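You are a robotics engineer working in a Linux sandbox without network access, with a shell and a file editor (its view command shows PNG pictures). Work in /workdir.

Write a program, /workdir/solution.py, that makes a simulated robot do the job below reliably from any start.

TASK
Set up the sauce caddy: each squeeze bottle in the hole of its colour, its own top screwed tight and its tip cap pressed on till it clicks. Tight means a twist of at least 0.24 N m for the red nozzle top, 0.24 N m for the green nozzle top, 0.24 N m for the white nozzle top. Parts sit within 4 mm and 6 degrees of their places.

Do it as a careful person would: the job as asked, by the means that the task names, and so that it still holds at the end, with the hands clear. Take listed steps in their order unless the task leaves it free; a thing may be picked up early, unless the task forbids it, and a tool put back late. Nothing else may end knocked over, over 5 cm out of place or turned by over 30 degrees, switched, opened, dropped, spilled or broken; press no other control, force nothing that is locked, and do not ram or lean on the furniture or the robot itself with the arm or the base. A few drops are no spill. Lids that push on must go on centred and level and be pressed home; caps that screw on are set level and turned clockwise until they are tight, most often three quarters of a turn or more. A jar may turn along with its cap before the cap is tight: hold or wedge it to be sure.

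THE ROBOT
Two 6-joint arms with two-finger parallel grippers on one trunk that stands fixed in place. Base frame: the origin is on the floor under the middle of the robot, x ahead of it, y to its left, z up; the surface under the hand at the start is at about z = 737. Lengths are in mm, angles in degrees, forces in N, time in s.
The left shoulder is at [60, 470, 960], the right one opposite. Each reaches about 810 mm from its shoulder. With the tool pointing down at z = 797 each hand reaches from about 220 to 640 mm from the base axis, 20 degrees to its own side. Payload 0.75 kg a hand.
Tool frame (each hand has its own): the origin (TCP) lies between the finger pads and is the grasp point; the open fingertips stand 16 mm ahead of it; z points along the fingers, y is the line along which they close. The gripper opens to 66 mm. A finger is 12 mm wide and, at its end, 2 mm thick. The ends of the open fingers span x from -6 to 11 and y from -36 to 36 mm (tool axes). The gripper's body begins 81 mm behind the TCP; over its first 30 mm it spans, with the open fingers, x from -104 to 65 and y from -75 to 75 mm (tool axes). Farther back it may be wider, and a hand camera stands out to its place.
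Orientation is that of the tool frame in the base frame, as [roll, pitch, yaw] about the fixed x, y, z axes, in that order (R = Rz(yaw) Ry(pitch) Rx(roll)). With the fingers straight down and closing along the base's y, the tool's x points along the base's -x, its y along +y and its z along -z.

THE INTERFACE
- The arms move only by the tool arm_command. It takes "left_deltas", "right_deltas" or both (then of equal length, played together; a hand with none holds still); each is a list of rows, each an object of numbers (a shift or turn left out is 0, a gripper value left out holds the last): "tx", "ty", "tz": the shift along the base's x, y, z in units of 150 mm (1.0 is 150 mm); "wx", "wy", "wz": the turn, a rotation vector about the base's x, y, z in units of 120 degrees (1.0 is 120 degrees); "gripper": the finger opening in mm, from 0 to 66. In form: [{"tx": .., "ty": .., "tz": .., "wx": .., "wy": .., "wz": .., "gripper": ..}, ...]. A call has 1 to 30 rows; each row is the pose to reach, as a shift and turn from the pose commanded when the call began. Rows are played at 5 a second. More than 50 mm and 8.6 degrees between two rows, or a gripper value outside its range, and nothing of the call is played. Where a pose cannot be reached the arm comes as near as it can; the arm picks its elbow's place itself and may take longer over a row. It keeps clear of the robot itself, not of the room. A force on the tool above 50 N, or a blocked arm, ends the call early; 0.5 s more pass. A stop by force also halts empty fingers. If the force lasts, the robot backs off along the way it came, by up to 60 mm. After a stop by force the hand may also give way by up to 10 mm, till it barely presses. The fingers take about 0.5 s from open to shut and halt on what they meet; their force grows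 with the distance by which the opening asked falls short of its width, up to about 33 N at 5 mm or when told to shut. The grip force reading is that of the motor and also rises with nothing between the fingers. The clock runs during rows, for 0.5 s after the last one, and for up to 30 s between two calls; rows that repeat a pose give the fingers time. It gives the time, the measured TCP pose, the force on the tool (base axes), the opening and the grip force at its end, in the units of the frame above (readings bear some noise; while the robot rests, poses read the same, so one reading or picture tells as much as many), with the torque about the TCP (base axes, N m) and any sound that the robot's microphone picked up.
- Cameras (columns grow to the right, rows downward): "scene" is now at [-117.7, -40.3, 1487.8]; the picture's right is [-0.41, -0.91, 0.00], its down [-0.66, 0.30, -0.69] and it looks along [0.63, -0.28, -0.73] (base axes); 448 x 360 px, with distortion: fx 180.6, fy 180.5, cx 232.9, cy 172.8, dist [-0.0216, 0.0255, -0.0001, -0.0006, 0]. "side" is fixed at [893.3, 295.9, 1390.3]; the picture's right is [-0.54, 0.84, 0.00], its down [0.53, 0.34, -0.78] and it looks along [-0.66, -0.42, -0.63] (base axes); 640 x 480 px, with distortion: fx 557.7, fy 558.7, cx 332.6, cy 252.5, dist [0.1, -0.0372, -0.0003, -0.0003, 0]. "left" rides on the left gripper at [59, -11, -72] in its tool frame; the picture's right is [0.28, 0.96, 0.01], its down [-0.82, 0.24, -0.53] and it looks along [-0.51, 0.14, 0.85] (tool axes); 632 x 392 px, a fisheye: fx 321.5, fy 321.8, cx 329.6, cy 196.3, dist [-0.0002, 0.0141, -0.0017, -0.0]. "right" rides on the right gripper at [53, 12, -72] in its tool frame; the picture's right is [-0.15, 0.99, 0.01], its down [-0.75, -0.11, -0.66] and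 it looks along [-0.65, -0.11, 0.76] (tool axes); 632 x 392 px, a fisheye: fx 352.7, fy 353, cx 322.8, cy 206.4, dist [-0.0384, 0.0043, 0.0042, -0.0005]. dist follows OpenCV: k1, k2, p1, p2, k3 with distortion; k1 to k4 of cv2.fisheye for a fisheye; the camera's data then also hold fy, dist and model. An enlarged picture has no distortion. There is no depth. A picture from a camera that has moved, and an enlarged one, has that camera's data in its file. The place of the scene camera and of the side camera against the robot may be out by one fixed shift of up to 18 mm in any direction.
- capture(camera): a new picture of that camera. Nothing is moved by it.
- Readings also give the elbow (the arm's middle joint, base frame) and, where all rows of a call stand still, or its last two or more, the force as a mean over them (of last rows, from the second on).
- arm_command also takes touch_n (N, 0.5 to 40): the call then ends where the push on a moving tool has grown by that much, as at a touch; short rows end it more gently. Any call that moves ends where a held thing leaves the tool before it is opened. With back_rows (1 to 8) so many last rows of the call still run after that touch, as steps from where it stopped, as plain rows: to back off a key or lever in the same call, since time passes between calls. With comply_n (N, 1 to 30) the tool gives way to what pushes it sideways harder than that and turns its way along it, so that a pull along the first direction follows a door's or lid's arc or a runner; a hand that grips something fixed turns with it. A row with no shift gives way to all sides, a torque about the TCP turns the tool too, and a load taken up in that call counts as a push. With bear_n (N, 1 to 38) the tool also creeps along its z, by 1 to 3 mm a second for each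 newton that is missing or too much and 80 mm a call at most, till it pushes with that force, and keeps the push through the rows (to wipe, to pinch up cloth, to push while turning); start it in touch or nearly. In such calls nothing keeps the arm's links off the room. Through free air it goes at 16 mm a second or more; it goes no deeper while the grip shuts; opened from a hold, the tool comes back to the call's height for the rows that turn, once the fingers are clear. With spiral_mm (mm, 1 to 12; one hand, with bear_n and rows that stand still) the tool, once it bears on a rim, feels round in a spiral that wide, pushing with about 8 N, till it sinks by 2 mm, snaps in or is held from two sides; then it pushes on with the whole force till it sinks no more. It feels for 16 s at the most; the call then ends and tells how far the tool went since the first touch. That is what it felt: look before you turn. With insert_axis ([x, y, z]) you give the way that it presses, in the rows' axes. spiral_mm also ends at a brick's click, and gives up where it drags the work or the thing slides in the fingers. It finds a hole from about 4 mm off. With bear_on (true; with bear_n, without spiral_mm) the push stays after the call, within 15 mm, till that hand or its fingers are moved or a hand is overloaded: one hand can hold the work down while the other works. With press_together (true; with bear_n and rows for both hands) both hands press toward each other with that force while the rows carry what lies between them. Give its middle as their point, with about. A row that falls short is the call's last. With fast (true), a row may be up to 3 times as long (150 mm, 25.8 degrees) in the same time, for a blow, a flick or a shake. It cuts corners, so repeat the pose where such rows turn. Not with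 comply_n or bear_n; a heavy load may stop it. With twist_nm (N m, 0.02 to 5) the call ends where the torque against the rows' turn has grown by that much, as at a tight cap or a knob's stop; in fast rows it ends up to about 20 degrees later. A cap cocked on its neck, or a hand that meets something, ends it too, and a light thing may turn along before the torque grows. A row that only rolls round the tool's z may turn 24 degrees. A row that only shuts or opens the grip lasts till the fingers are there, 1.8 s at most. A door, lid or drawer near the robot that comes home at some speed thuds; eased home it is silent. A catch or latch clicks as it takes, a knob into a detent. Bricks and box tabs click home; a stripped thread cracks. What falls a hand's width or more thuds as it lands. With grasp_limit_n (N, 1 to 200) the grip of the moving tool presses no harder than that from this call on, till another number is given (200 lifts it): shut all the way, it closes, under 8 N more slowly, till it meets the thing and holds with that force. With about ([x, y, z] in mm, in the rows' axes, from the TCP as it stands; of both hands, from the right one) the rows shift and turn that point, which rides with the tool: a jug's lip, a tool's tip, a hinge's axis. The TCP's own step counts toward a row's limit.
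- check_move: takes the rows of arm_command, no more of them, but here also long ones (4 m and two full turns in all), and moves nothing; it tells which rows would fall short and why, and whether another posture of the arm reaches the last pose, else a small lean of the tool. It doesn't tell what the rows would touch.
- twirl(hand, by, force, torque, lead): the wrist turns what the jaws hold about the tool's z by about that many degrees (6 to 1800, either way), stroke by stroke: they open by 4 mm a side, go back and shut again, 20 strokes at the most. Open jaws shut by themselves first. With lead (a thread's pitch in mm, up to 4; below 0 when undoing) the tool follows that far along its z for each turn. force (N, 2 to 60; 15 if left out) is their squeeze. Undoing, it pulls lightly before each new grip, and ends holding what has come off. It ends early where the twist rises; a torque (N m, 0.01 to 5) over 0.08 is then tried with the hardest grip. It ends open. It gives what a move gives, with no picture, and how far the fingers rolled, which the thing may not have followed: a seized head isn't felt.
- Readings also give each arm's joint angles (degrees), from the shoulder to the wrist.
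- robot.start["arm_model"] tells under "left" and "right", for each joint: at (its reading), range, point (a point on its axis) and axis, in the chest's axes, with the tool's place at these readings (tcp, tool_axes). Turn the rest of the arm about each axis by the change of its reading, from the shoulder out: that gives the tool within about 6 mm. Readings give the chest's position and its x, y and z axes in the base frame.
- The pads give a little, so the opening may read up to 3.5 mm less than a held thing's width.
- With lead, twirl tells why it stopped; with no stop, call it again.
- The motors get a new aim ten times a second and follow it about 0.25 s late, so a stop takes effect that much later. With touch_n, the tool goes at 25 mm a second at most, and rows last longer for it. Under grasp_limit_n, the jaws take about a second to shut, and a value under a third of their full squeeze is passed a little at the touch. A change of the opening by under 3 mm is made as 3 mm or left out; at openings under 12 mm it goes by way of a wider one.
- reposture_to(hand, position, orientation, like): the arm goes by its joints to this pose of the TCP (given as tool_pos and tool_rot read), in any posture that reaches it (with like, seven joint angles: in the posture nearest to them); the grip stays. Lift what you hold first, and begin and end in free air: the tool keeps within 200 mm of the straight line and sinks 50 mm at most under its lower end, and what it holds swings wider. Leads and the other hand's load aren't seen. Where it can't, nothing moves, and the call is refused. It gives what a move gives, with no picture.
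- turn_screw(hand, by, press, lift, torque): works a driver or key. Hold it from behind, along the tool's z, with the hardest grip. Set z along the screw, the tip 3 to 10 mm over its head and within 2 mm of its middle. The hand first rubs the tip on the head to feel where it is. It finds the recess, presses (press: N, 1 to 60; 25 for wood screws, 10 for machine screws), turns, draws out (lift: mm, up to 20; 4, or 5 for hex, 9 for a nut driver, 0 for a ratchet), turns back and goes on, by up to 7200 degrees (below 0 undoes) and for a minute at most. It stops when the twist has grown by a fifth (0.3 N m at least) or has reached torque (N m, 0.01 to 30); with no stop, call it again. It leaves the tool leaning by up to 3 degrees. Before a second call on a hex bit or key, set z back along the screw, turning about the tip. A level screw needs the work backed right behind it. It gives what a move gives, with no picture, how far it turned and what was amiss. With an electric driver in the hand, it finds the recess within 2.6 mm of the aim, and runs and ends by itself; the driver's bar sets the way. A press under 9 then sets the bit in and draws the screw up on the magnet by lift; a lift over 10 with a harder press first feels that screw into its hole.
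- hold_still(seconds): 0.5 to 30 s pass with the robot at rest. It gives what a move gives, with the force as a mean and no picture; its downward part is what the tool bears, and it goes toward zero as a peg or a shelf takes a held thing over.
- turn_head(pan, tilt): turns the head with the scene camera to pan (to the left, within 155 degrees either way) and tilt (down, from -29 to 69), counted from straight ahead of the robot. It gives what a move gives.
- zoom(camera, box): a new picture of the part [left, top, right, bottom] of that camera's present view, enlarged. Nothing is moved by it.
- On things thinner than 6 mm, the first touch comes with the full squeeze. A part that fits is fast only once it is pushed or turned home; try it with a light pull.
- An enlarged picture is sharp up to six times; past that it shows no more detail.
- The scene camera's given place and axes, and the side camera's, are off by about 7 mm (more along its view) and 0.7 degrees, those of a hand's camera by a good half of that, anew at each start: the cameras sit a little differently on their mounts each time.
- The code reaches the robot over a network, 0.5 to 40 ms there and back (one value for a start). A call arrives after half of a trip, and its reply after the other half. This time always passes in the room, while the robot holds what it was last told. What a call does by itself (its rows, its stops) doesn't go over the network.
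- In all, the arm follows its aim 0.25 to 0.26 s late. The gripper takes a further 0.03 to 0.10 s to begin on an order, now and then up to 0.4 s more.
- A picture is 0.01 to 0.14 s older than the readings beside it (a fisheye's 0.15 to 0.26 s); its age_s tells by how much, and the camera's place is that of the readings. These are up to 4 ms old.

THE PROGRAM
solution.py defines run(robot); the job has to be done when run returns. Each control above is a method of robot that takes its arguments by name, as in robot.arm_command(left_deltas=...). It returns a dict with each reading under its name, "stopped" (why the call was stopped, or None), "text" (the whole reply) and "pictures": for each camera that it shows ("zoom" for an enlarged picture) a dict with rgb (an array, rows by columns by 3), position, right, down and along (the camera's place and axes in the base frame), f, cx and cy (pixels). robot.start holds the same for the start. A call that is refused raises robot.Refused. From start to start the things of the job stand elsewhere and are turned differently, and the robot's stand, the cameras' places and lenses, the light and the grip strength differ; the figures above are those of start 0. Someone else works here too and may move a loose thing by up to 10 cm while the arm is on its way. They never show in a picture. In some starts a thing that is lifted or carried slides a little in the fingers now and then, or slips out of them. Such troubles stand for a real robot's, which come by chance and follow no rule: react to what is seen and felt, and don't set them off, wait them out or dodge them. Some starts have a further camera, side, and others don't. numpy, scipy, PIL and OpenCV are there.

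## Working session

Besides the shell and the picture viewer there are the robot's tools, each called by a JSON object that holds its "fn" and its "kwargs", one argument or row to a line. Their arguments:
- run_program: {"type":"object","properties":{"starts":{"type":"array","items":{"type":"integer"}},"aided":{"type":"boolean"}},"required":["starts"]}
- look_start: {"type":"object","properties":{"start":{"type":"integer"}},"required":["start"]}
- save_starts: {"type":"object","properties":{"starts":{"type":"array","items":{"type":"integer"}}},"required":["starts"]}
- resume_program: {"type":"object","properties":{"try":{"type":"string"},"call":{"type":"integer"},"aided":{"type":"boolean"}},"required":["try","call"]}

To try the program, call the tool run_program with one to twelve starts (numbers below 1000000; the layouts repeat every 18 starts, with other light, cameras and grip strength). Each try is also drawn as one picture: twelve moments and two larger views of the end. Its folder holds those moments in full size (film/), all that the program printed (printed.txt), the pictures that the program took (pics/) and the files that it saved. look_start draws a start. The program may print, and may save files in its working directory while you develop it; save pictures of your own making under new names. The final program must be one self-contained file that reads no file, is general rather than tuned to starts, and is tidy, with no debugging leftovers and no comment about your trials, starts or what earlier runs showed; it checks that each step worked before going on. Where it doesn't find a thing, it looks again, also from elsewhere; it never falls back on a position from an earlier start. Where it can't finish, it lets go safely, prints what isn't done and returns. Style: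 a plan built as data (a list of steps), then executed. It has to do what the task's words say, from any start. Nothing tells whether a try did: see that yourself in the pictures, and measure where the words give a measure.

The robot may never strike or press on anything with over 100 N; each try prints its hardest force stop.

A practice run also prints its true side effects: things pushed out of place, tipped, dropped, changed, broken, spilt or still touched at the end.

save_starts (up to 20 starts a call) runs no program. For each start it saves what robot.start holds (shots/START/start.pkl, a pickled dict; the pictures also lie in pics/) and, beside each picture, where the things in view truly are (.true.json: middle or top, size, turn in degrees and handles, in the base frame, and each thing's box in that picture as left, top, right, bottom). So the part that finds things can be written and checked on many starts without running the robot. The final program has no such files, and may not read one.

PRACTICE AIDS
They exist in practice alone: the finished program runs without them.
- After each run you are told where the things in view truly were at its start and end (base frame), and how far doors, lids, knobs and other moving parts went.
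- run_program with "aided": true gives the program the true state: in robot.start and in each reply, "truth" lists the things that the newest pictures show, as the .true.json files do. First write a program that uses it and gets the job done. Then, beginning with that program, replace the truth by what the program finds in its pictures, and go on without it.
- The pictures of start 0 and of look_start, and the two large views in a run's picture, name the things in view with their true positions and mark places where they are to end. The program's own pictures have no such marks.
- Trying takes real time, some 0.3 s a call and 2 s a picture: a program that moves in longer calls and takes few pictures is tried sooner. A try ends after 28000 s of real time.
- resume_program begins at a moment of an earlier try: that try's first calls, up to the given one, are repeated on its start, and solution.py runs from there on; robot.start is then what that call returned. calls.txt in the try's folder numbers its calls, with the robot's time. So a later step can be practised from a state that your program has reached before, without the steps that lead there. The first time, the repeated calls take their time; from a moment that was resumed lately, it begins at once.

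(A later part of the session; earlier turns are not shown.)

```bash
cd /workdir && cat dev/src/10_geom.py dev/src/20_shapes.py dev/src/30_view.py
```

```text
import math
from collections import namedtuple
from itertools import product

import cv2
import numpy as np


# ---------------------------------------------------------------- geometry (mm, degrees)

X, Y, Z = np.eye(3)


def norm(v):
    return float(np.linalg.norm(v))


def unit(v):
    v = np.asarray(v, float)
    return v / (np.linalg.norm(v, axis=-1, keepdims=True) + 1e-12)


def wrap(angle):
    return (angle + 180.0) % 360.0 - 180.0


def heading(v):
    return math.degrees(math.atan2(v[1], v[0]))


def angle(a, b):
    return math.degrees(math.acos(np.clip(unit(a) @ unit(b), -1, 1)))


def turn(vector):
    """Rotation matrix of a rotation vector."""
    return cv2.Rodrigues(np.radians(np.asarray(vector, float)))[0]


def turn_vector(R):
    skew = np.array([R[2, 1] - R[1, 2], R[0, 2] - R[2, 0], R[1, 0] - R[0, 1]]) / 2
    return unit(skew) * math.degrees(math.atan2(norm(skew), (np.trace(R) - 1) / 2))


def swing(a, b):
    """The least rotation that takes direction a to direction b."""
    return turn(unit(np.cross(a, b) + 1e-9 * np.cross(a, [1, 2, 3])) * angle(a, b))


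def axis_turn(first, second, deg):
    """Rotation matrices, one or many, that turn one axis toward another."""
    c, s = np.cos(np.radians(deg)), np.sin(np.radians(deg))
    R = np.zeros(np.shape(deg) + (3, 3)) + np.eye(3)
    R[..., first, first], R[..., first, second], R[..., second, first], R[..., second, second] = c, -s, s, c
    return R


def ry(deg):
    return axis_turn(2, 0, deg)


def rz(deg):
    return axis_turn(0, 1, deg)


class Pose:
    """A place p and axes R; `a @ b` chains poses and `a(points)` maps points."""

    def __init__(self, p=(0, 0, 0), R=np.eye(3)):
        self.p, self.R = np.array(p, float), np.array(R, float)

    def __matmul__(self, other):
        return Pose(self(other.p), self.R @ other.R)

    def __call__(self, points):
        return np.asarray(points, float) @ self.R.T + self.p

    def __add__(self, shift):
        return Pose(self.p + shift, self.R)

    @property
    def inv(self):
        return Pose(-self.p @ self.R, self.R.T)

    @property
    def axis(self):
        return self.R[:, 2]

    def turned(self, R, about):
        return Pose(about + R @ (self.p - about), R @ self.R)

    def nudged(self, step):
        return Pose(self.p + step[:3], turn(step[3:]) @ self.R)

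    def gap(self, other):
        """Shift and rotation vector that lead to the other pose."""
        return np.r_[other.p - self.p, turn_vector(other.R @ self.R.T)]


def from_angles(roll, pitch, yaw):
    return rz(yaw) @ ry(pitch) @ axis_turn(1, 2, roll)


def to_angles(R):
    return [heading([R[2, 2], R[2, 1]]), math.degrees(math.asin(np.clip(-R[2, 0], -1, 1))), heading(R[:, 0])]


def pointing(azimuth, tilt, roll=0.0):
    """Tool axes with the fingers `tilt` off straight down toward `azimuth`, rolled about themselves."""
    return rz(azimuth) @ ry(180 - tilt) @ rz(roll)


# ---------------------------------------------------------------- shapes of the parts

Contour = namedtuple("Contour", "points tangents inward")


class Lathe:
    """A turned part: its profile as (radius, height, samples on the side above) and its sharp rings."""

    def __init__(self, profile, rings, cylinders):
        self.solids = [((-r, -r, low), (r, r, high), True) for r, low, high in cylinders]
        self.hull = np.array([rz(phi) @ [r, 0, h] for r, low, high in cylinders for phi in range(0, 360, 45)
                              for h in np.linspace(low, high, 2 + int((high - low) / 30))])
        self.r, self.h, counts = np.array(profile, float).T
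        self.radius, self.height = self.r.max(), self.h.max()
        self.middle = np.array([0, 0, self.height / 2])
        self.size = math.hypot(2 * self.radius, self.height)
        self.rings = np.vstack([np.c_[np.full((n, 2), (r, h)), (np.arange(n) + 0.5) * 2 * np.pi / n]
                                for r, h, n in rings])
        sides = []
        for i, n in enumerate(counts[:-1].astype(int)):
            dr, dh = self.r[i + 1] - self.r[i], self.h[i + 1] - self.h[i]
            sides += [(self.r[i] + t * dr, self.h[i] + t * dh, dr / dh, side)
                      for t in (np.arange(n) + 0.5) / max(n, 1) for side in (1, -1)]
        self.sides = np.array(sides)

    def contour(self, pose, eye):
        """The outline and the sharp rings as far as they can be seen from `eye`."""
        local = pose.inv(eye)
        facing = Pose(pose.p, pose.R @ rz(heading(local)))
        r, h, slope, side = self.sides.T
        cosine = (r + slope * (local[2] - h)) / (math.hypot(*local[:2]) + 1e-6)
        phi = np.r_[self.rings[:, 2], side * np.arccos(np.clip(cosine, -1, 1))]
        r, h, n = np.r_[self.rings[:, 0], r], np.r_[self.rings[:, 1], h], len(self.rings)
        c, s = np.cos(phi), np.sin(phi)
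        points = facing(np.c_[r * c, r * s, h])
        tangents = np.r_[np.c_[-s, c, 0 * c][:n], unit(np.c_[slope * c[n:], slope * s[n:], np.ones(len(slope))])]
        inward = np.c_[-c, -s, 0.1 * np.sign(self.height / 2 - h)]
        seen = np.r_[np.ones(n, bool), np.abs(cosine) < 1] & ~self.hides(pose, eye, points, self.size)
        return Contour(points[seen], (tangents @ facing.R.T)[seen], (inward @ facing.R.T)[seen])

    def hides(self, pose, eye, points, within=None, margin=-0.12):
        """Which points lie behind this part."""
        points, eye = pose.inv(points), pose.inv(eye)
        way = unit(eye - points)
        if within:
            steps = np.linspace(0.08, 1, 24)[None] ** 2 * within
        else:
            steps = ((self.middle - points) * way).sum(1)[:, None] + np.linspace(-0.5, 0.5, 32) * self.size
        at = points[:, None] + way[:, None] * steps[..., None]
        wall = np.interp(at[..., 2], self.h, self.r + margin, left=0, right=0)
        return ((np.hypot(at[..., 0], at[..., 1]) < wall) & (steps > 0)).any(1)


class Caddy:
    """The caddy: x runs along its holes, z = 0 is its underside."""
    PLATE, FLOOR, HOLE_RADIUS = 51.0, 6.0, 28.05
    HOLES = np.array([[x, 10.0, 0] for x in (-82, 0, 82)]) + [0, 0, PLATE]
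    LABELS = HOLES + [0, -46.8, 0.7]
    BOXES = [((-140, -52, 0), (-131, 52, 66)), ((131, -52, 0), (140, 52, 66)), ((-131, -52, 44), (131, 52, PLATE))]
    solids = [((-140, -52, 0), (140, 52, PLATE)), ((-168, -52, 0), (-130, 52, 67)), ((130, -52, 0), (168, 52, 67))]
    middle, size, radius = np.array([0, 0, PLATE]), 200.0, 52.0

    def __init__(self):
        phi = np.linspace(0, 2 * np.pi, 36, endpoint=False)
        ring = np.c_[np.cos(phi), np.sin(phi), 0 * phi]
        lines = [((-125, y, self.PLATE), (125, y, self.PLATE)) for y in (-52, 52)]
        lines += [((x, -48, 65.6), (x, 48, 65.6)) for x in (-139.5, 139.5)]
        for label, side in product(self.LABELS, (1, -1)):
            lines += [(label + [-29, 11.5 * side, 0], label + [29, 11.5 * side, 0]),
                      (label + [32 * side, -8, 0], label + [32 * side, 8, 0])]
        parts = [(hole + self.HOLE_RADIUS * ring, np.cross(Z, ring)) for hole in self.HOLES]
        for a, b in lines:
            points = np.linspace(a, b, int(norm(np.subtract(b, a)) / 7) + 2)
            parts.append((points, np.tile(unit(np.subtract(b, a)), (len(points), 1))))
        self.points, self.tangents = (np.vstack(column) for column in zip(*parts))

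    def contour(self, pose, eye):
        points, tangents = pose(self.points), self.tangents @ pose.R.T
        seen = ~self.hides(pose, eye, points)
        return Contour(points[seen], tangents[seen], np.cross(pose.axis, tangents[seen]))

    def hides(self, pose, eye, points, margin=0.0):
        points = pose.inv(points)
        way = unit(pose.inv(eye) - points) + 1e-9
        hidden = np.zeros(len(points), bool)
        for low, high in self.BOXES:
            a, b = (np.subtract(low, margin - 0.7) - points) / way, (np.add(high, margin - 0.7) - points) / way
            hidden |= np.maximum(np.minimum(a, b).max(1), 0) < np.maximum(a, b).min(1)
        return hidden


class Fingers:
    """The edges of both fingers that their own camera sees against the background."""
    EDGES = [((8.5, -0.07, 15.3), (-1.3, -0.12, 15.3), 6, (0, 1, -1)),
             ((-1.3, -0.12, 15.3), (-19.35, 4.94, -35), 20, (1, 1, 0)),
             ((8.5, 2.04, 15.3), (14.03, 14.08, -12), 16, (-1, -1, 0))]
    middle, size = np.zeros(3), 50.0

    def __init__(self, opening):
        parts = []
        for (a, b, n, inward), side in product(self.EDGES, ([1, 1, 1], [1, -1, 1])):
            a, b = (a + Y * opening / 2) * side, (b + Y * opening / 2) * side
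            parts.append((np.linspace(a, b, n + 2)[1:-1], [unit(b - a)] * n, [np.multiply(inward, side)] * n))
        self.points, self.tangents, self.inward = (np.vstack(column) for column in zip(*parts))

    def contour(self, pose, eye):
        return Contour(pose(self.points), self.tangents @ pose.R.T, self.inward @ pose.R.T)


BOTTLE = Lathe([(27, 0, 30), (27, 106.5, 5), (19, 116, 7), (19, 132, 0)],
               [(27, 0, 40), (27, 106.5, 24), (19, 116, 30), (19, 132, 60), (17.7, 132.01, 30)],
               [(27, 0, 112), (19, 112, 132)])
TOP = Lathe([(23, 0, 7), (23, 15, 0), (22.6, 15.6, 0), (10.8, 15.61, 12), (5.8, 35.6, 0), (3.45, 35.61, 7),
             (3.45, 45.8, 0), (2.6, 47, 0)],
            [(23, 0, 40), (22.6, 15.6, 80), (10.8, 15.61, 36), (5.8, 35.6, 20), (3.45, 45.8, 14)],
            [(23, 0, 15.6), (9, 15.6, 47)])
CAP = Lathe([(7, 0, 14), (7, 13.6, 3), (6.6, 16, 4), (4.5, 18.2, 0), (0, 19, 0)],
            [(7, 0, 40), (3.7, -0.01, 16), (7, 13.6, 10), (4.5, 18.2, 20)], [(7, 0, 19)])
CADDY = Caddy()


# ---------------------------------------------------------------- pictures and the fitting of shapes to them

Fit = namedtuple("Fit", "pose score info count")


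def soft(x):
    return 0.5 + 0.5 * np.tanh(x)


class View:
    """One picture with its lens and the pose of its camera."""

    def __init__(self, picture, pose=None):
        self.rgb = picture["rgb"]
        self.pose = pose or self.stated_pose(picture)
        self.focal = np.array([picture["f"], picture.get("fy", picture["f"])])
        self.centre = np.array([picture["cx"], picture["cy"]])
        self.dist, self.fisheye = picture.get("dist"), picture.get("model") == "fisheye"
        self.size = np.array(self.rgb.shape[1::-1])
        self.blocked = np.zeros(self.rgb.shape[:2], np.uint8)
        self.cache = {}

    @staticmethod
    def stated_pose(picture):
        u, _, v = np.linalg.svd(np.array([picture["right"], picture["down"], picture["along"]], float).T)
        return Pose(picture["position"], u @ v)

    @property
    def eye(self):
        return self.pose.p

    def stretch(self, square):
        if self.dist is None:
            return 1.0
        return np.polyval(np.r_[1, self.dist[:4 if self.fisheye else 2]][::-1], np.minimum(square, 4))

    def project(self, points):
        q = (np.asarray(points, float) - self.eye) @ self.pose.R
        if self.fisheye:
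            across = np.hypot(q[..., :1], q[..., 1:2]) + 1e-9
            flat = q[..., :2] * np.arctan2(across, q[..., 2:]) / across
        else:
            flat = q[..., :2] / np.maximum(q[..., 2:], 1.0)
        return self.centre + self.focal * flat * self.stretch((flat * flat).sum(-1, keepdims=True))

    def ray(self, pixels):
        flat = (np.asarray(pixels, float) - self.centre) / self.focal
        seen = off = np.linalg.norm(flat, axis=-1, keepdims=True) + 1e-9
        for _ in range(6):
            off = seen / self.stretch(off * off)
        off = off if self.fisheye else np.arctan(off)
        return np.concatenate([flat / seen * np.sin(off), np.cos(off)], -1) @ self.pose.R.T

    def on_plane(self, pixels, height):
        ray = self.ray(pixels)
        return self.eye + ray * (height - self.eye[2]) / np.minimum(ray[..., 2:], -1e-3)

    def scale(self, point):
        """Pixels to the millimetre at a point."""
        return norm(self.project(point + np.eye(3)) - self.project(point)) / math.sqrt(2)

    def shows(self, pixels, border=3):
        inside = ((pixels >= border) & (pixels < self.size - border)).all(-1)
        col, row = np.clip(pixels, 0, self.size - 1).astype(int).T
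        return inside & (self.blocked[row, col] == 0)

    def tones(self, blur):
        """Brightness and stressed colour, in which edges are sought."""
        if blur not in self.cache:
            light = cv2.GaussianBlur((self.rgb.astype(np.float32) / 128) ** 1.6, (0, 0), blur)
            mean = light.mean(2, keepdims=True)
            self.cache[blur] = np.dstack([mean + 0.06, 1.6 * (light - mean)])
        return self.cache[blur]

    def colour(self, name):
        """How far each pixel has the named colour, from 0 to 1."""
        if name not in self.cache:
            r, g, b = np.log(cv2.GaussianBlur(self.rgb.astype(np.float32), (0, 0), 1.0) + 6).transpose(2, 0, 1)
            self.cache[name] = {
                "red": lambda: soft((r - g - 0.35 - 0.45 * np.clip(g - b, 0, 1)) / 0.12),
                "green": lambda: soft((g - r - 0.22) / 0.1) * soft((g - b - 0.12) / 0.08),
                "white": lambda: soft((0.45 - (r + g) / 2 + b) / 0.12) * soft((0.33 - abs(r - g)) / 0.08)
                * soft((g - 3.9) / 0.3),
                "dark": lambda: soft((4.3 - np.maximum(r, g)) / 0.3),
                None: lambda: np.ones_like(r)}[name]()
        return self.cache[name]

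    def edge_maps(self, shrink, colour):
        """For 16 directions of the normal: how clear an edge with the colour on its inner side is."""
        if (shrink, colour) not in self.cache:
            size = tuple(self.size // shrink)
            small = [cv2.resize(image[:size[1] * shrink, :size[0] * shrink], size, interpolation=cv2.INTER_AREA)
                     for image in (self.tones(max(0.8, 0.5 * shrink)), self.colour(colour), self.blocked)]
            gx, gy = (cv2.Sobel(small[0], cv2.CV_32F, *order) / small[0][..., :1] / 12 for order in ((1, 0), (0, 1)))
            xx, xy, yy = (gx * gx).sum(2), (gx * gy).sum(2), (gy * gy).sum(2)
            maps = []
            for phi in np.arange(16) * np.pi / 8:
                c, s = math.cos(phi), math.sin(phi)
                along = np.sqrt(np.maximum(c * c * xx + 2 * c * s * xy + s * s * yy, 0) + 1e-12)
                clear = along / (along + 0.035) * (along * along / (xx + yy + 1e-9)) ** 2
                inner = cv2.warpAffine(small[1], np.float32([[1, 0, -1.5 * c], [0, 1, -1.5 * s]]), size)
                maps.append(np.where(small[2] > 0, 0.2, clear * (0.5 + 0.5 * inner)).astype(np.float32))
            self.cache[shrink, colour] = np.array(maps)
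        return self.cache[shrink, colour]

    def trace(self, contour, covers=()):
        """The contour's uncovered points with their pixels and inward normals."""
        points, tangents, inward = contour
        free = np.ones(len(points), bool)
        for shape, pose in covers:
            free &= ~shape.hides(pose, self.eye, points, margin=0.8)
        points, tangents, inward = points[free], tangents[free], inward[free]
        pixels = self.project(points)
        normals = unit(self.project(points + 0.2 * tangents) - pixels)[:, ::-1] * [1, -1]
        flip = ((self.project(points + inward) - pixels) * normals).sum(1) < 0
        return points, pixels, np.where(flip[:, None], -normals, normals)

    def nearest_edges(self, pixels, normals, reach, blur, colour):
        """For each pixel, how far along its normal the likeliest edge lies, and how clear that is."""
        steps = np.arange(-reach - 2, reach + 3, dtype=float)
        line = pixels[:, None] + steps[:, None] * normals[:, None]

        def sample(image, shift):
            at = (line + shift[:, None]).astype(np.float32)
            return cv2.remap(image, at[..., 0], at[..., 1], cv2.INTER_LINEAR, borderMode=cv2.BORDER_REPLICATE)

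        tones = sum(sample(self.tones(blur), k * blur * normals[:, ::-1] * [1, -1]) for k in (-2, 0, 2))
        slope = np.linalg.norm(tones[:, 2:] - tones[:, :-2], axis=2) * blur
        inner = sample(self.colour(colour), (1.5 + blur) * normals)[:, 2:-2]
        left, mid, right = slope[:, :-2], slope[:, 1:-1], slope[:, 2:]
        clear = ((mid >= left) & (mid > right)) * mid / (mid + 0.09 * tones[:, 2:-2, 0])
        best = np.arange(len(pixels)), (clear * (1 + inner) * np.exp(-1.5 * (steps[2:-2] / reach) ** 2)).argmax(1)
        bend = np.minimum(left[best] - 2 * mid[best] + right[best], -1e-9)
        return steps[2:-2][best[1]] + np.clip(0.5 * (left[best] - right[best]) / bend, -0.5, 0.5), clear[best]


def match(view, shape, colour, guesses, spread, covers=(), keep=3):
    """Slides each guessed pose's contour over the picture; gives the best poses and the step in pixels."""
    scale = view.scale(guesses[0](shape.middle))
    shrink = int(np.clip(round(scale * min(shape.size, 120) / 70), 1, 8))
    reach = int(min(spread * scale / shrink, 150)) + 2
    pad = 2 * reach
    maps = np.pad(view.edge_maps(shrink, colour), ((0, 0), (pad, pad), (pad, pad)), constant_values=0.15)
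    rows, cols = np.mgrid[-reach:reach + 1, -reach:reach + 1]
    near = (1 - 0.15 * (rows ** 2 + cols ** 2) / reach ** 2).astype(np.float32)
    found = []
    for pose in guesses:
        _, pixels, normals = view.trace(shape.contour(pose, view.eye), covers)
        corner = np.round((pixels + 0.5) / shrink - 0.5).astype(int) + pad - reach
        inside = ((corner >= 0) & (corner + pad < maps.shape[:0:-1])).all(1)
        bins = np.round(np.arctan2(normals[:, 1], normals[:, 0]) * 8 / np.pi).astype(int) % 16
        total = np.full(near.shape, 0.15 * (~inside).sum(), np.float32)
        for k, (col, row) in zip(bins[inside], corner[inside]):
            total += maps[k, row:row + pad + 1, col:col + pad + 1]
        total *= near / max(len(pixels), 20)
        middle = pose(shape.middle)
        for _ in range(2):
            row, col = np.unravel_index(total.argmax(), total.shape)
            ray = view.ray(view.project(middle) + shrink * np.array([col - reach, row - reach]))
            found.append((total[row, col], pose + (view.eye + ray * norm(middle - view.eye) - middle)))
            total[max(row - 3, 0):row + 4, max(col - 3, 0):col + 4] = 0
    return [pose for _, pose in sorted(found, key=lambda item: -item[0])[:keep]], shrink


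def refine(view, shape, colour, pose, prior, firmness, coarse=2, covers=()):
    """Pulls a shape's contour onto the picture's edges; `firmness` (6 x 6) ties it to the `prior` pose."""
    stages = [(2 * coarse + 3, max(1.0, 0.6 * coarse))] * 2 + [(coarse + 3, max(1.0, 0.4 * coarse))] * 2
    for reach, blur in stages + [(3, 1.0)] * 3:
        points, pixels, normals = view.trace(shape.contour(pose, view.eye), covers)
        shown = view.shows(pixels)
        if shown.sum() < 15:
            return Fit(pose, 0.0, np.zeros((6, 6)), 0)
        points, pixels, normals = points[shown], pixels[shown], normals[shown]
        miss, clear = view.nearest_edges(pixels, normals, reach, blur, colour)
        middle = pose(shape.middle)
        pull = np.stack([((view.project(points + 0.1 * e) - pixels) * normals).sum(1) for e in np.eye(3)], 1) / 0.1
        slope = np.c_[pull, np.cross(points - middle, pull) * math.pi / 180]
        back = Pose(middle, pose.R).gap(Pose(prior(shape.middle), prior.R))
        step, noise = np.zeros(6), max(0.7, reach / 4)
        for _ in range(5):
            weight = clear / (1 + ((miss - slope @ step) / noise) ** 2) / noise ** 2 * min(1, 25 / len(miss))
            info = slope.T @ (slope * weight[:, None])
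            step = np.linalg.solve(info + firmness, slope.T @ (weight * miss) + firmness @ back)
        pose = pose.turned(turn(step[3:]), middle) + step[:3]
    score = float(np.mean(clear * np.exp(-0.5 * ((miss - slope @ step) / max(0.9, 0.35 * coarse)) ** 2)))
    return Fit(pose, score, info, len(miss))


def locate(view, shape, colour, guess, doubt, covers=(), turns=None):
    """The best fit of a shape near a guess whose middle and turn have the covariance `doubt`."""
    middle = guess(shape.middle)
    sight, distance = unit(middle - view.eye), norm(middle - view.eye)
    flat = np.eye(3) - np.outer(sight, sight)
    spread = 3 * math.sqrt(np.linalg.eigvalsh(flat @ doubt[:3, :3] @ flat)[-1]) + 1.5
    depth = 2.5 * math.sqrt(sight @ doubt[:3, :3] @ sight)
    layers = int(min(depth / (0.045 * distance) + 0.5, 4))
    if turns is None:
        rolls = int(min(0.6 * math.sqrt(sight @ doubt[3:, 3:] @ sight), 4))
        turns = [turn(4 * k * sight) for k in sorted(range(-rolls, rolls + 1), key=abs)]
    guesses = [guess.turned(R, middle) + sight * depth * k / max(layers, 1)
               for k in sorted(range(-layers, layers + 1), key=abs) for R in turns]
    starts, shrink = match(view, shape, colour, guesses, spread, covers, keep=3 if len(guesses) < 8 else 5)
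    firmness = np.linalg.inv(4 * doubt + 0.25 * np.eye(6))
    fits = [refine(view, shape, colour, start, Pose(middle - start.R @ shape.middle, start.R), firmness, shrink, covers)
            for start in starts]
    return max(fits, key=lambda fit: fit.score * min(1, fit.count / 40))
```

```bash
cd /workdir && cat dev/src/40_arm.py dev/src/50_belief.py dev/src/60_rig.py
```

```text
# ---------------------------------------------------------------- the arms

class Arm:
    """Kinematics and readings of one arm. A posture is six joint angles."""
    LOW, HIGH = np.array([-175, -104, 2, -175, -105, -175.0]), np.array([175, 70, 178, 175, 126, 175.0])
    SCATTER = np.array([0.05, 0.15, 0.14, 0.11, 0.13, 0.1])  # of where a joint stops
    UPPER, FORE, HAND = np.array([60, 0, 300.0]), 300.0, 199.7

    def __init__(self, side, start):
        self.side, self.sign = side, 1 if side == "left" else -1
        self.shoulder = np.array([60.0, 470.0 * self.sign, 960.0])
        self.signs = np.array([-self.sign, 1, 1, -self.sign, 1, -self.sign])
        self.lead = np.zeros(6)  # how far each motor's aim is ahead of its joint
        self.read(start)
        self.lens = View(start["pictures"][side])
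        self.mount = self.reading.inv @ self.lens.pose

    def read(self, reply):
        s = self.side
        self.reading = Pose(reply[s + "_tool_pos"], from_angles(*reply[s + "_tool_rot"]))
        self.opening = reply[s + "_grip_width"]
        self.q = np.delete(reply[s + "_joint angles"], 2) * self.signs
        slope, miss = self.slope(self.q), self.tool(self.q).gap(self.reading)
        self.q = self.q + np.linalg.solve(slope.T @ slope + np.eye(6), slope.T @ miss)

    def links(self, q):
        """Places and axes of the upper arm, the forearm and the tool, for one or many postures."""
        q = np.asarray(q, float).T
        upper = rz(q[0]) @ ry(q[1])
        fore = upper @ ry(q[2])
        tool = fore @ rz(q[3]) @ ry(q[4]) @ rz(q[5])
        elbow = self.shoulder + upper @ self.UPPER
        tcp = elbow + self.FORE * fore[..., 2] + self.HAND * tool[..., 2]
        return (self.shoulder + 0 * elbow, upper), (elbow, fore), (tcp, tool)

    def tool(self, q):
        return Pose(*self.links(q)[2])

    def slope(self, q, point=(0, 0, 0)):
        """How a point of the tool shifts and turns with each joint."""
        here = self.tool(q) @ Pose(point)
        return np.array([here.gap(self.tool(q + 0.01 * e) @ Pose(point)) for e in np.eye(6)]).T / 0.01

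    def postures(self, pose, margin=2.0):
        """The postures with the elbow up that bring the tool to a pose."""
        wrist = pose.p - self.HAND * pose.axis - self.shoulder
        far, upper, kink = norm(wrist), norm(self.UPPER), angle(self.UPPER, Z)
        if not 120 < far < upper + self.FORE - 1.5 * margin:
            return []
        bend = math.degrees(math.acos((far ** 2 - upper ** 2 - self.FORE ** 2) / (2 * upper * self.FORE)))
        rise = math.degrees(math.acos((far ** 2 + upper ** 2 - self.FORE ** 2) / (2 * upper * far)))
        arm = [heading(wrist), angle(wrist, Z) - rise - kink, bend + kink]
        M = (rz(arm[0]) @ ry(arm[1] + arm[2])).T @ pose.R
        roll, pitch, spin = heading(M[:, 2]), angle(M[:, 2], Z), heading([-M[2, 0], M[2, 1]])
        both = np.r_[arm, roll, pitch, spin], np.r_[arm, wrap(roll + 180), -pitch, wrap(spin + 180)]
        return [q for q in both if (q > self.LOW + margin).all() and (q < self.HIGH - margin).all()]

    def nearest(self, pose, q, margin=0.5):
        return min(self.postures(pose, margin), key=lambda other: np.abs(other - q).sum(), default=None)

    def softness(self, q):
        """How far gravity pulls each joint off its aim, and how far the aim must lead to overcome friction."""
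        (_, upper), (elbow, fore), (tcp, tool) = self.links(q)
        near, wrist, hand = (np.array([elbow, elbow + self.FORE * fore[:, 2], tcp - 90 * tool[:, 2]])
                             - self.shoulder) @ rz(q[0])[:, 0]
        lever = np.cross(tool[:, 2], -Z) @ fore
        droop = [0, (1.27 * near + 2.3 * hand) / 1000, 1.33 * (hand - near) / 1000, 0.37 * lever[2],
                 0.12 * lever @ rz(q[3])[:, 1], 0]
        return np.array(droop), np.array([0.13, 0.4 + abs(near + wrist + 0.35 * hand) / 1050, 0.38, 0.1, 0.2, 0.14])

    @property
    def aim(self):
        return self.q + self.lead - self.softness(self.q)[0]

    def aims(self, path):
        """What to tell the motors so that the joints follow a path in spite of gravity and friction."""
        aims, last, lead = [self.aim], self.q, self.lead
        for q in path:
            droop, band = self.softness(q)
            ahead = np.where(np.abs(q - last) > 0.02, band * np.sign(q - last), lead)
            if len(aims) == 1 and np.abs(ahead - lead).max() > 0.5:
                aims.append(aims[0] + ahead - lead)
            aims.append(q + ahead - droop)
            last, lead = q, ahead
        return aims

    def note_move(self, before, aim):
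        """Keeps track of the leads: a joint that went the way it was led is at the edge of its band."""
        droop, band = self.softness(self.q)
        lead = aim + droop - self.q
        self.lead = np.where((self.q - before) * np.sign(lead) > 0.15, band * np.sign(lead), np.clip(lead, -band, band))


# ---------------------------------------------------------------- what is known, and how surely

class Belief:
    """A Kalman filter over named six-number values: poses, and the errors of an arm's joints."""

    def __init__(self):
        self.values, self.slots, self.cov, self.used = {}, {}, np.zeros((0, 0)), set()

    def __getitem__(self, key):
        self.used.add(key)
        return self.values[key]

    def put(self, key, value, spread):
        """Starts a value afresh."""
        if key not in self.slots:
            self.slots[key] = slice(len(self.cov), len(self.cov) + 6)
            self.cov = np.pad(self.cov, (0, 6))
        self.values[key] = value
        self.cov[self.slots[key]] = self.cov[:, self.slots[key]] = 0
        self.loosen(key, spread)

    def loosen(self, key, spread):
        self.cov[self.slots[key], self.slots[key]] += np.diag(np.square(spread)) if np.ndim(spread) == 1 else spread

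    def fade(self, key, kept, spread):
        """Lets a passing error die away while a new one takes its place."""
        self.values[key] = self.values[key] * kept
        self.cov[self.slots[key]] *= kept[:, None]
        self.cov[:, self.slots[key]] *= kept
        self.loosen(key, spread * np.sqrt(1 - kept ** 2))

    def nudge(self, key, step):
        value = self.values[key]
        self.values[key] = value.nudged(step) if isinstance(value, Pose) else value + step

    def slope(self, function):
        """A pose that depends on the values, and how it changes with each of them."""
        self.used = set()
        pose, slope = function(), np.zeros((6, len(self.cov)))
        for key, i in product(list(self.used), range(6)):
            value = self.values[key]
            self.nudge(key, 0.01 * np.eye(6)[i])
            slope[:, self.slots[key].start + i] = pose.gap(function()) / 0.01
            self.values[key] = value
        return pose, slope

    def doubt(self, function):
        slope = self.slope(function)[1]
        return slope @ self.cov @ slope.T

    def rebase(self, key, function):
        """Replaces a pose by one that follows from the present values."""
        self.values[key], slope = self.slope(function)
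        change = np.eye(len(self.cov))
        change[self.slots[key]] = slope
        self.cov = change @ self.cov @ change.T

    def observe(self, function, seen, info, gate):
        """Takes in a measured pose unless it is more of a surprise than `gate`; gives that surprise."""
        weights, axes = np.linalg.eigh((info + info.T) / 2)
        root = (axes * np.sqrt(np.maximum(weights, 0))).T
        before, step = dict(self.values), np.zeros(len(self.cov))
        for _ in range(2):
            pose, slope = self.slope(function)
            slope = root @ slope
            miss = root @ pose.gap(seen) + slope @ step
            inverse = np.linalg.inv(slope @ self.cov @ slope.T + np.eye(6))
            surprise, gain = math.sqrt(miss @ inverse @ miss), self.cov @ slope.T @ inverse
            self.values, step = dict(before), gain @ miss
            if surprise > gate:
                return surprise
            for key, slot in self.slots.items():
                self.nudge(key, step[slot])
        self.cov -= gain @ slope @ self.cov
        self.cov = (self.cov + self.cov.T) / 2
        return surprise


class Thing:
    """A part of the job. Its pose is kept relative to its parent: the room (None), an arm or another thing."""

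    def __init__(self, name, shape, colour=None):
        self.name, self.shape, self.colour = name, shape, colour
        self.parent, self.known = None, False


# ---------------------------------------------------------------- moving and looking

class Trouble(Exception):
    """A step did not work out."""


def centred(shape, pose):
    return Pose(pose(shape.middle), pose.R)


def stretched(across, along, axis):
    """Covariance with one spread across an axis and another along it."""
    return across ** 2 * np.eye(3) + (along ** 2 - across ** 2) * np.outer(axis, axis)


def stacked(shift, tilt):
    return np.block([[shift, np.zeros((3, 3))], [np.zeros((3, 3)), tilt]])


class Rig:
    """The robot with its estimate of itself and of the things."""
    JOINT_ERROR, JOINT_PLAY = np.array([1.3, 0.6, 0.6, 3.2, 1.6, 2.6]), np.array([0.04, 0.05, 0.08, 0.15, 0.15, 0.15])
    FINGER = np.array([(x, y, z) for z, xs, ys in [(16, (-2, 9), (-0.3, 2.4)), (-12, (-12, 15), (2, 15)),
                                                   (-35, (-20, 21), (4, 26)), (-62, (-28, 24), (6, 32))]
                       for x in xs for y in ys], float)

    def __init__(self, robot):
        self.robot, self.belief, self.things = robot, Belief(), []
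        self.left, self.right = self.arms = Arm("left", robot.start), Arm("right", robot.start)
        self.head = View(robot.start["pictures"]["scene"])
        self.belief.put("scene", Pose(), [8, 8, 12, 0.6, 0.6, 0.6])
        for arm in self.arms:
            self.belief.put((arm, "error"), np.zeros(6), self.JOINT_ERROR)
            self.belief.put((arm, "play"), np.zeros(6), self.JOINT_PLAY)
            self.belief.put((arm, "mount"), Pose(), [2.5, 2.5, 7, 0.25, 0.25, 0.25])

    # where things truly are

    def error(self, arm):
        return self.belief[arm, "error"] + self.belief[arm, "play"]

    def posture(self, arm):
        return arm.q + self.error(arm)

    def pose(self, item):
        """The estimated true pose of an arm's tool or of a thing."""
        if item is None:
            return Pose()
        if isinstance(item, Arm):
            return item.tool(self.posture(item))
        return self.pose(item.parent) @ self.belief[item]

    def camera(self, arm):
        """The estimated true pose of an arm's camera, or of the scene camera for None."""
        if arm is None:
            return self.head.pose @ self.belief["scene"]
        return self.pose(arm) @ arm.mount @ self.belief[arm, "mount"]

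    def place(self, thing, pose, across, along, tilt):
        """Starts the estimate of a loose thing afresh."""
        thing.parent, thing.known = None, True
        self.belief.put(thing, pose, stacked(stretched(across, along, Z), tilt ** 2 * np.eye(3)))

    def hand_over(self, thing, parent, shift=0.5, tilt=1.0):
        """From now on the thing moves with another parent."""
        self.belief.rebase(thing, lambda: self.pose(parent).inv @ self.pose(thing))
        thing.parent = parent
        self.unsettle(thing, shift, tilt)

    def unsettle(self, thing, shift, tilt):
        """The thing may have shifted and turned about its middle."""
        lever = np.eye(6)
        lever[:3, 3:] = np.cross(self.belief[thing].R @ thing.shape.middle, np.eye(3)).T * math.pi / 180
        self.belief.loosen(thing, lever @ np.diag(np.square([shift] * 3 + [tilt] * 3)) @ lever.T)

    # moving

    def call(self, control, **arguments):
        reply = getattr(self.robot, control)(**arguments)
        for arm in self.arms:
            before = arm.q
            arm.read(reply)
            self.belief.fade((arm, "play"), np.exp(-np.abs(arm.q - before) / 3), self.JOINT_PLAY)
        return reply

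    def command(self, arm, steps, opening=None, **options):
        """Plays rows, each a shift and turn from the present aim."""
        rows = [dict(zip(("tx", "ty", "tz", "wx", "wy", "wz"), map(float, step / np.repeat([150, 120], 3))))
                for step in steps]
        if opening is not None:
            rows[0]["gripper"] = float(opening)
        return self.call("arm_command", **{arm.side + "_deltas": rows}, **options)

    def grip(self, arm, opening, **options):
        return self.command(arm, np.zeros((2, 6)), opening, **options)

    def follow(self, arm, path, **options):
        """Takes the arm through true postures; gives the last reply."""
        aims = arm.aims([q - self.error(arm) for q in path])
        start, poses = arm.tool(aims[0]), []
        for a, b in zip(aims, aims[1:]):
            gap = arm.tool(a).gap(arm.tool(b))
            count = int(max(norm(gap[:3]) / 42, norm(gap[3:]) / 7.5)) + 1
            poses += [arm.tool(q) for q in np.linspace(a, b, count + 1)[1:]]
        poses.append(poses[-1])
        before = arm.q
        for mark in range(0, len(poses), 30):
            reply = self.command(arm, [start.gap(pose) for pose in poses[mark:mark + 30]], **options)
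            start = poses[mark:mark + 30][-1]
            if reply["stopped"]:
                arm.lead = arm.softness(arm.q)[0]
                return reply
        arm.note_move(before, aims[-1])
        return reply

    def line(self, arm, start, pose, step=8.0):
        """Postures along the straight way from a posture to a pose, or None if the arm can't go there."""
        here, path = arm.tool(start), [start]
        gap = here.gap(pose)
        count = int(max(norm(gap[:3]) / step, norm(gap[3:]) * 4 / step)) + 1
        for share in np.arange(1, count + 1) / count:
            q = arm.nearest(here.nudged(share * gap), path[-1])
            if q is None or np.abs(q - path[-1]).max() > 12 + step:
                return None
            path.append(q)
        return path[1:]

    def glide(self, arm, pose, step=8.0, **options):
        path = self.line(arm, self.posture(arm), pose, step)
        if path is None:
            raise Trouble(f"the {arm.side} arm can't reach that far")
        return self.follow(arm, path, **options)

    def settle(self, arm, pose, across, along, tilt, axis=None, point=(0, 0, 0), tries=6):
        """Brings a point of the tool to within some slack of its goal, moving only the joints that help."""
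        axis = pose.axis if axis is None else axis
        weigh = stacked(stretched(across ** -0.5, along ** -0.5, axis), stretched(tilt ** -0.5, 0.6, axis))
        while True:
            q = self.posture(arm)
            miss = weigh @ (arm.tool(q) @ Pose(point)).gap(pose @ Pose(point))
            if norm(miss) < 1 or not tries:
                return norm(miss)
            plans, tries, slope = [], tries - 1, weigh @ arm.slope(q, point)
            for used in list(product((0, 1), repeat=6))[1:]:
                step = np.linalg.solve((slope * used).T @ (slope * used) + 0.02 * np.eye(6), (slope * used).T @ miss)
                step = np.where(np.abs(step) > arm.SCATTER / 2, step, 0)
                plans.append((norm(slope @ step - miss) ** 2 + norm(slope * (step != 0) * arm.SCATTER) ** 2
                              + 99 * (not step.any()), step))
            step = min(plans, key=lambda plan: plan[0])[1]
            run_up = np.sign(step) * np.where(np.abs(step) < 3 * arm.SCATTER, 3 * arm.SCATTER, 0)
            self.follow(arm, [q - run_up] * 2 * bool(run_up.any()) + [q + step] * 2)

    def relax(self, arm, opening=None, **options):
        """Takes the leads off, so that friction holds the joints where they are; may work the fingers too."""
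        aim = arm.aim
        arm.lead = np.zeros(6)
        return self.command(arm, [arm.tool(aim).gap(arm.tool(arm.aim))] * 2, opening, **options)

    # looking

    def picture(self, arm, point=None, radius=None):
        """A picture from an arm's camera or the scene camera, enlarged about a point if one is given."""
        name, lens = (arm.side, arm.lens) if arm else ("scene", self.head)
        pose = self.camera(arm)
        if point is not None:
            at = lens.pose(pose.inv(point))
            half = np.clip(radius * lens.scale(at), lens.size[0] / 12, None) * np.array([1, 1 if arm else 0.8])
            middle = np.clip(lens.project(at), np.minimum(half, lens.size / 2), np.maximum(lens.size - half, lens.size / 2))
        if point is None or half[0] > 0.3 * lens.size[0]:
            view = View(self.robot.capture(camera=name)["pictures"][name], pose)
        else:
            box = [int(round(v)) for v in np.r_[middle - half, middle + half]]
            view = View(self.robot.zoom(camera=name, box=box)["pictures"]["zoom"], pose)
        view.arm = arm
        return view

    def mask_fingers(self, view):
        if view.arm:
            for side, near in product(([1, 1, 1], [1, -1, 1]), (0, 4, 8)):
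                corners = self.pose(view.arm)((self.FINGER[near:near + 8] + Y * view.arm.opening / 2) * side)
                points = np.linspace(corners[:, None], corners[None], 5).reshape(-1, 3)
                pixels = np.clip(view.project(points), -4000, 4000).astype(np.int32)
                cv2.fillConvexPoly(view.blocked, cv2.convexHull(pixels), 1)
            view.blocked = cv2.dilate(view.blocked, np.ones((7, 7), np.uint8))

    def doubt(self, arm, shape, where):
        """Covariance, in the room's axes, of a shape's middle and turn as a camera will find them."""
        axes = stacked(*[self.camera(arm).R] * 2)
        return axes @ self.belief.doubt(lambda: self.camera(arm).inv @ centred(shape, where())) @ axes.T

    def measure(self, view, shape, colour, where, covers=(), least=0.42, gate=5.0, turns=None):
        """Fits a shape near where it should be and takes the result in; gives the fit, or None."""
        view.pose = self.camera(view.arm)
        fit = locate(view, shape, colour, where(), self.doubt(view.arm, shape, where), covers, turns)
        if fit.score < least or fit.count < 30:
            return None
        seen = view.pose.inv @ centred(shape, fit.pose)
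        blur = norm(seen.p) / view.focal[0]
        floor = stacked(stretched(0.08 + 0.15 * blur, (0.002 + 0.25 * blur / shape.size) * norm(seen.p), unit(seen.p)),
                        (0.15 + 15 * blur / shape.size) ** 2 * np.eye(3))
        axes = stacked(*[view.pose.R] * 2)
        info = axes.T @ fit.info @ axes
        surprise = self.belief.observe(lambda: self.camera(view.arm).inv @ centred(shape, where()), seen,
                                       np.linalg.solve(np.eye(6) + info @ floor, info), gate)
        return fit if surprise <= gate else None

    def check(self, view, thing, **options):
        """Measures a thing in a picture that is already taken."""
        view.pose = self.camera(view.arm)
        covers = [(other.shape, self.pose(other)) for other in self.things if other.known and other is not thing
                  and norm(self.pose(other).p - self.pose(thing).p) < 350]
        return self.measure(view, thing.shape, thing.colour, lambda: self.pose(thing), covers, **options)

    def sight(self, arm, thing, **options):
        """Takes an enlarged picture of a thing and measures it there."""
        spread = math.sqrt(np.linalg.eigvalsh(self.doubt(arm, thing.shape, lambda: self.pose(thing))[:3, :3])[-1])
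        view = self.picture(arm, self.pose(thing)(thing.shape.middle), 0.55 * thing.shape.size + 2.5 * spread + 3)
        self.mask_fingers(view)
        return self.check(view, thing, **options)

    def sight_fingers(self, arm):
        """Finds how the camera truly sits on its hand."""
        view = self.picture(arm, self.pose(arm)(5 * Z), arm.opening / 2 + 16)
        return self.measure(view, Fingers(arm.opening), "dark", lambda: self.pose(arm), least=0.6)
```

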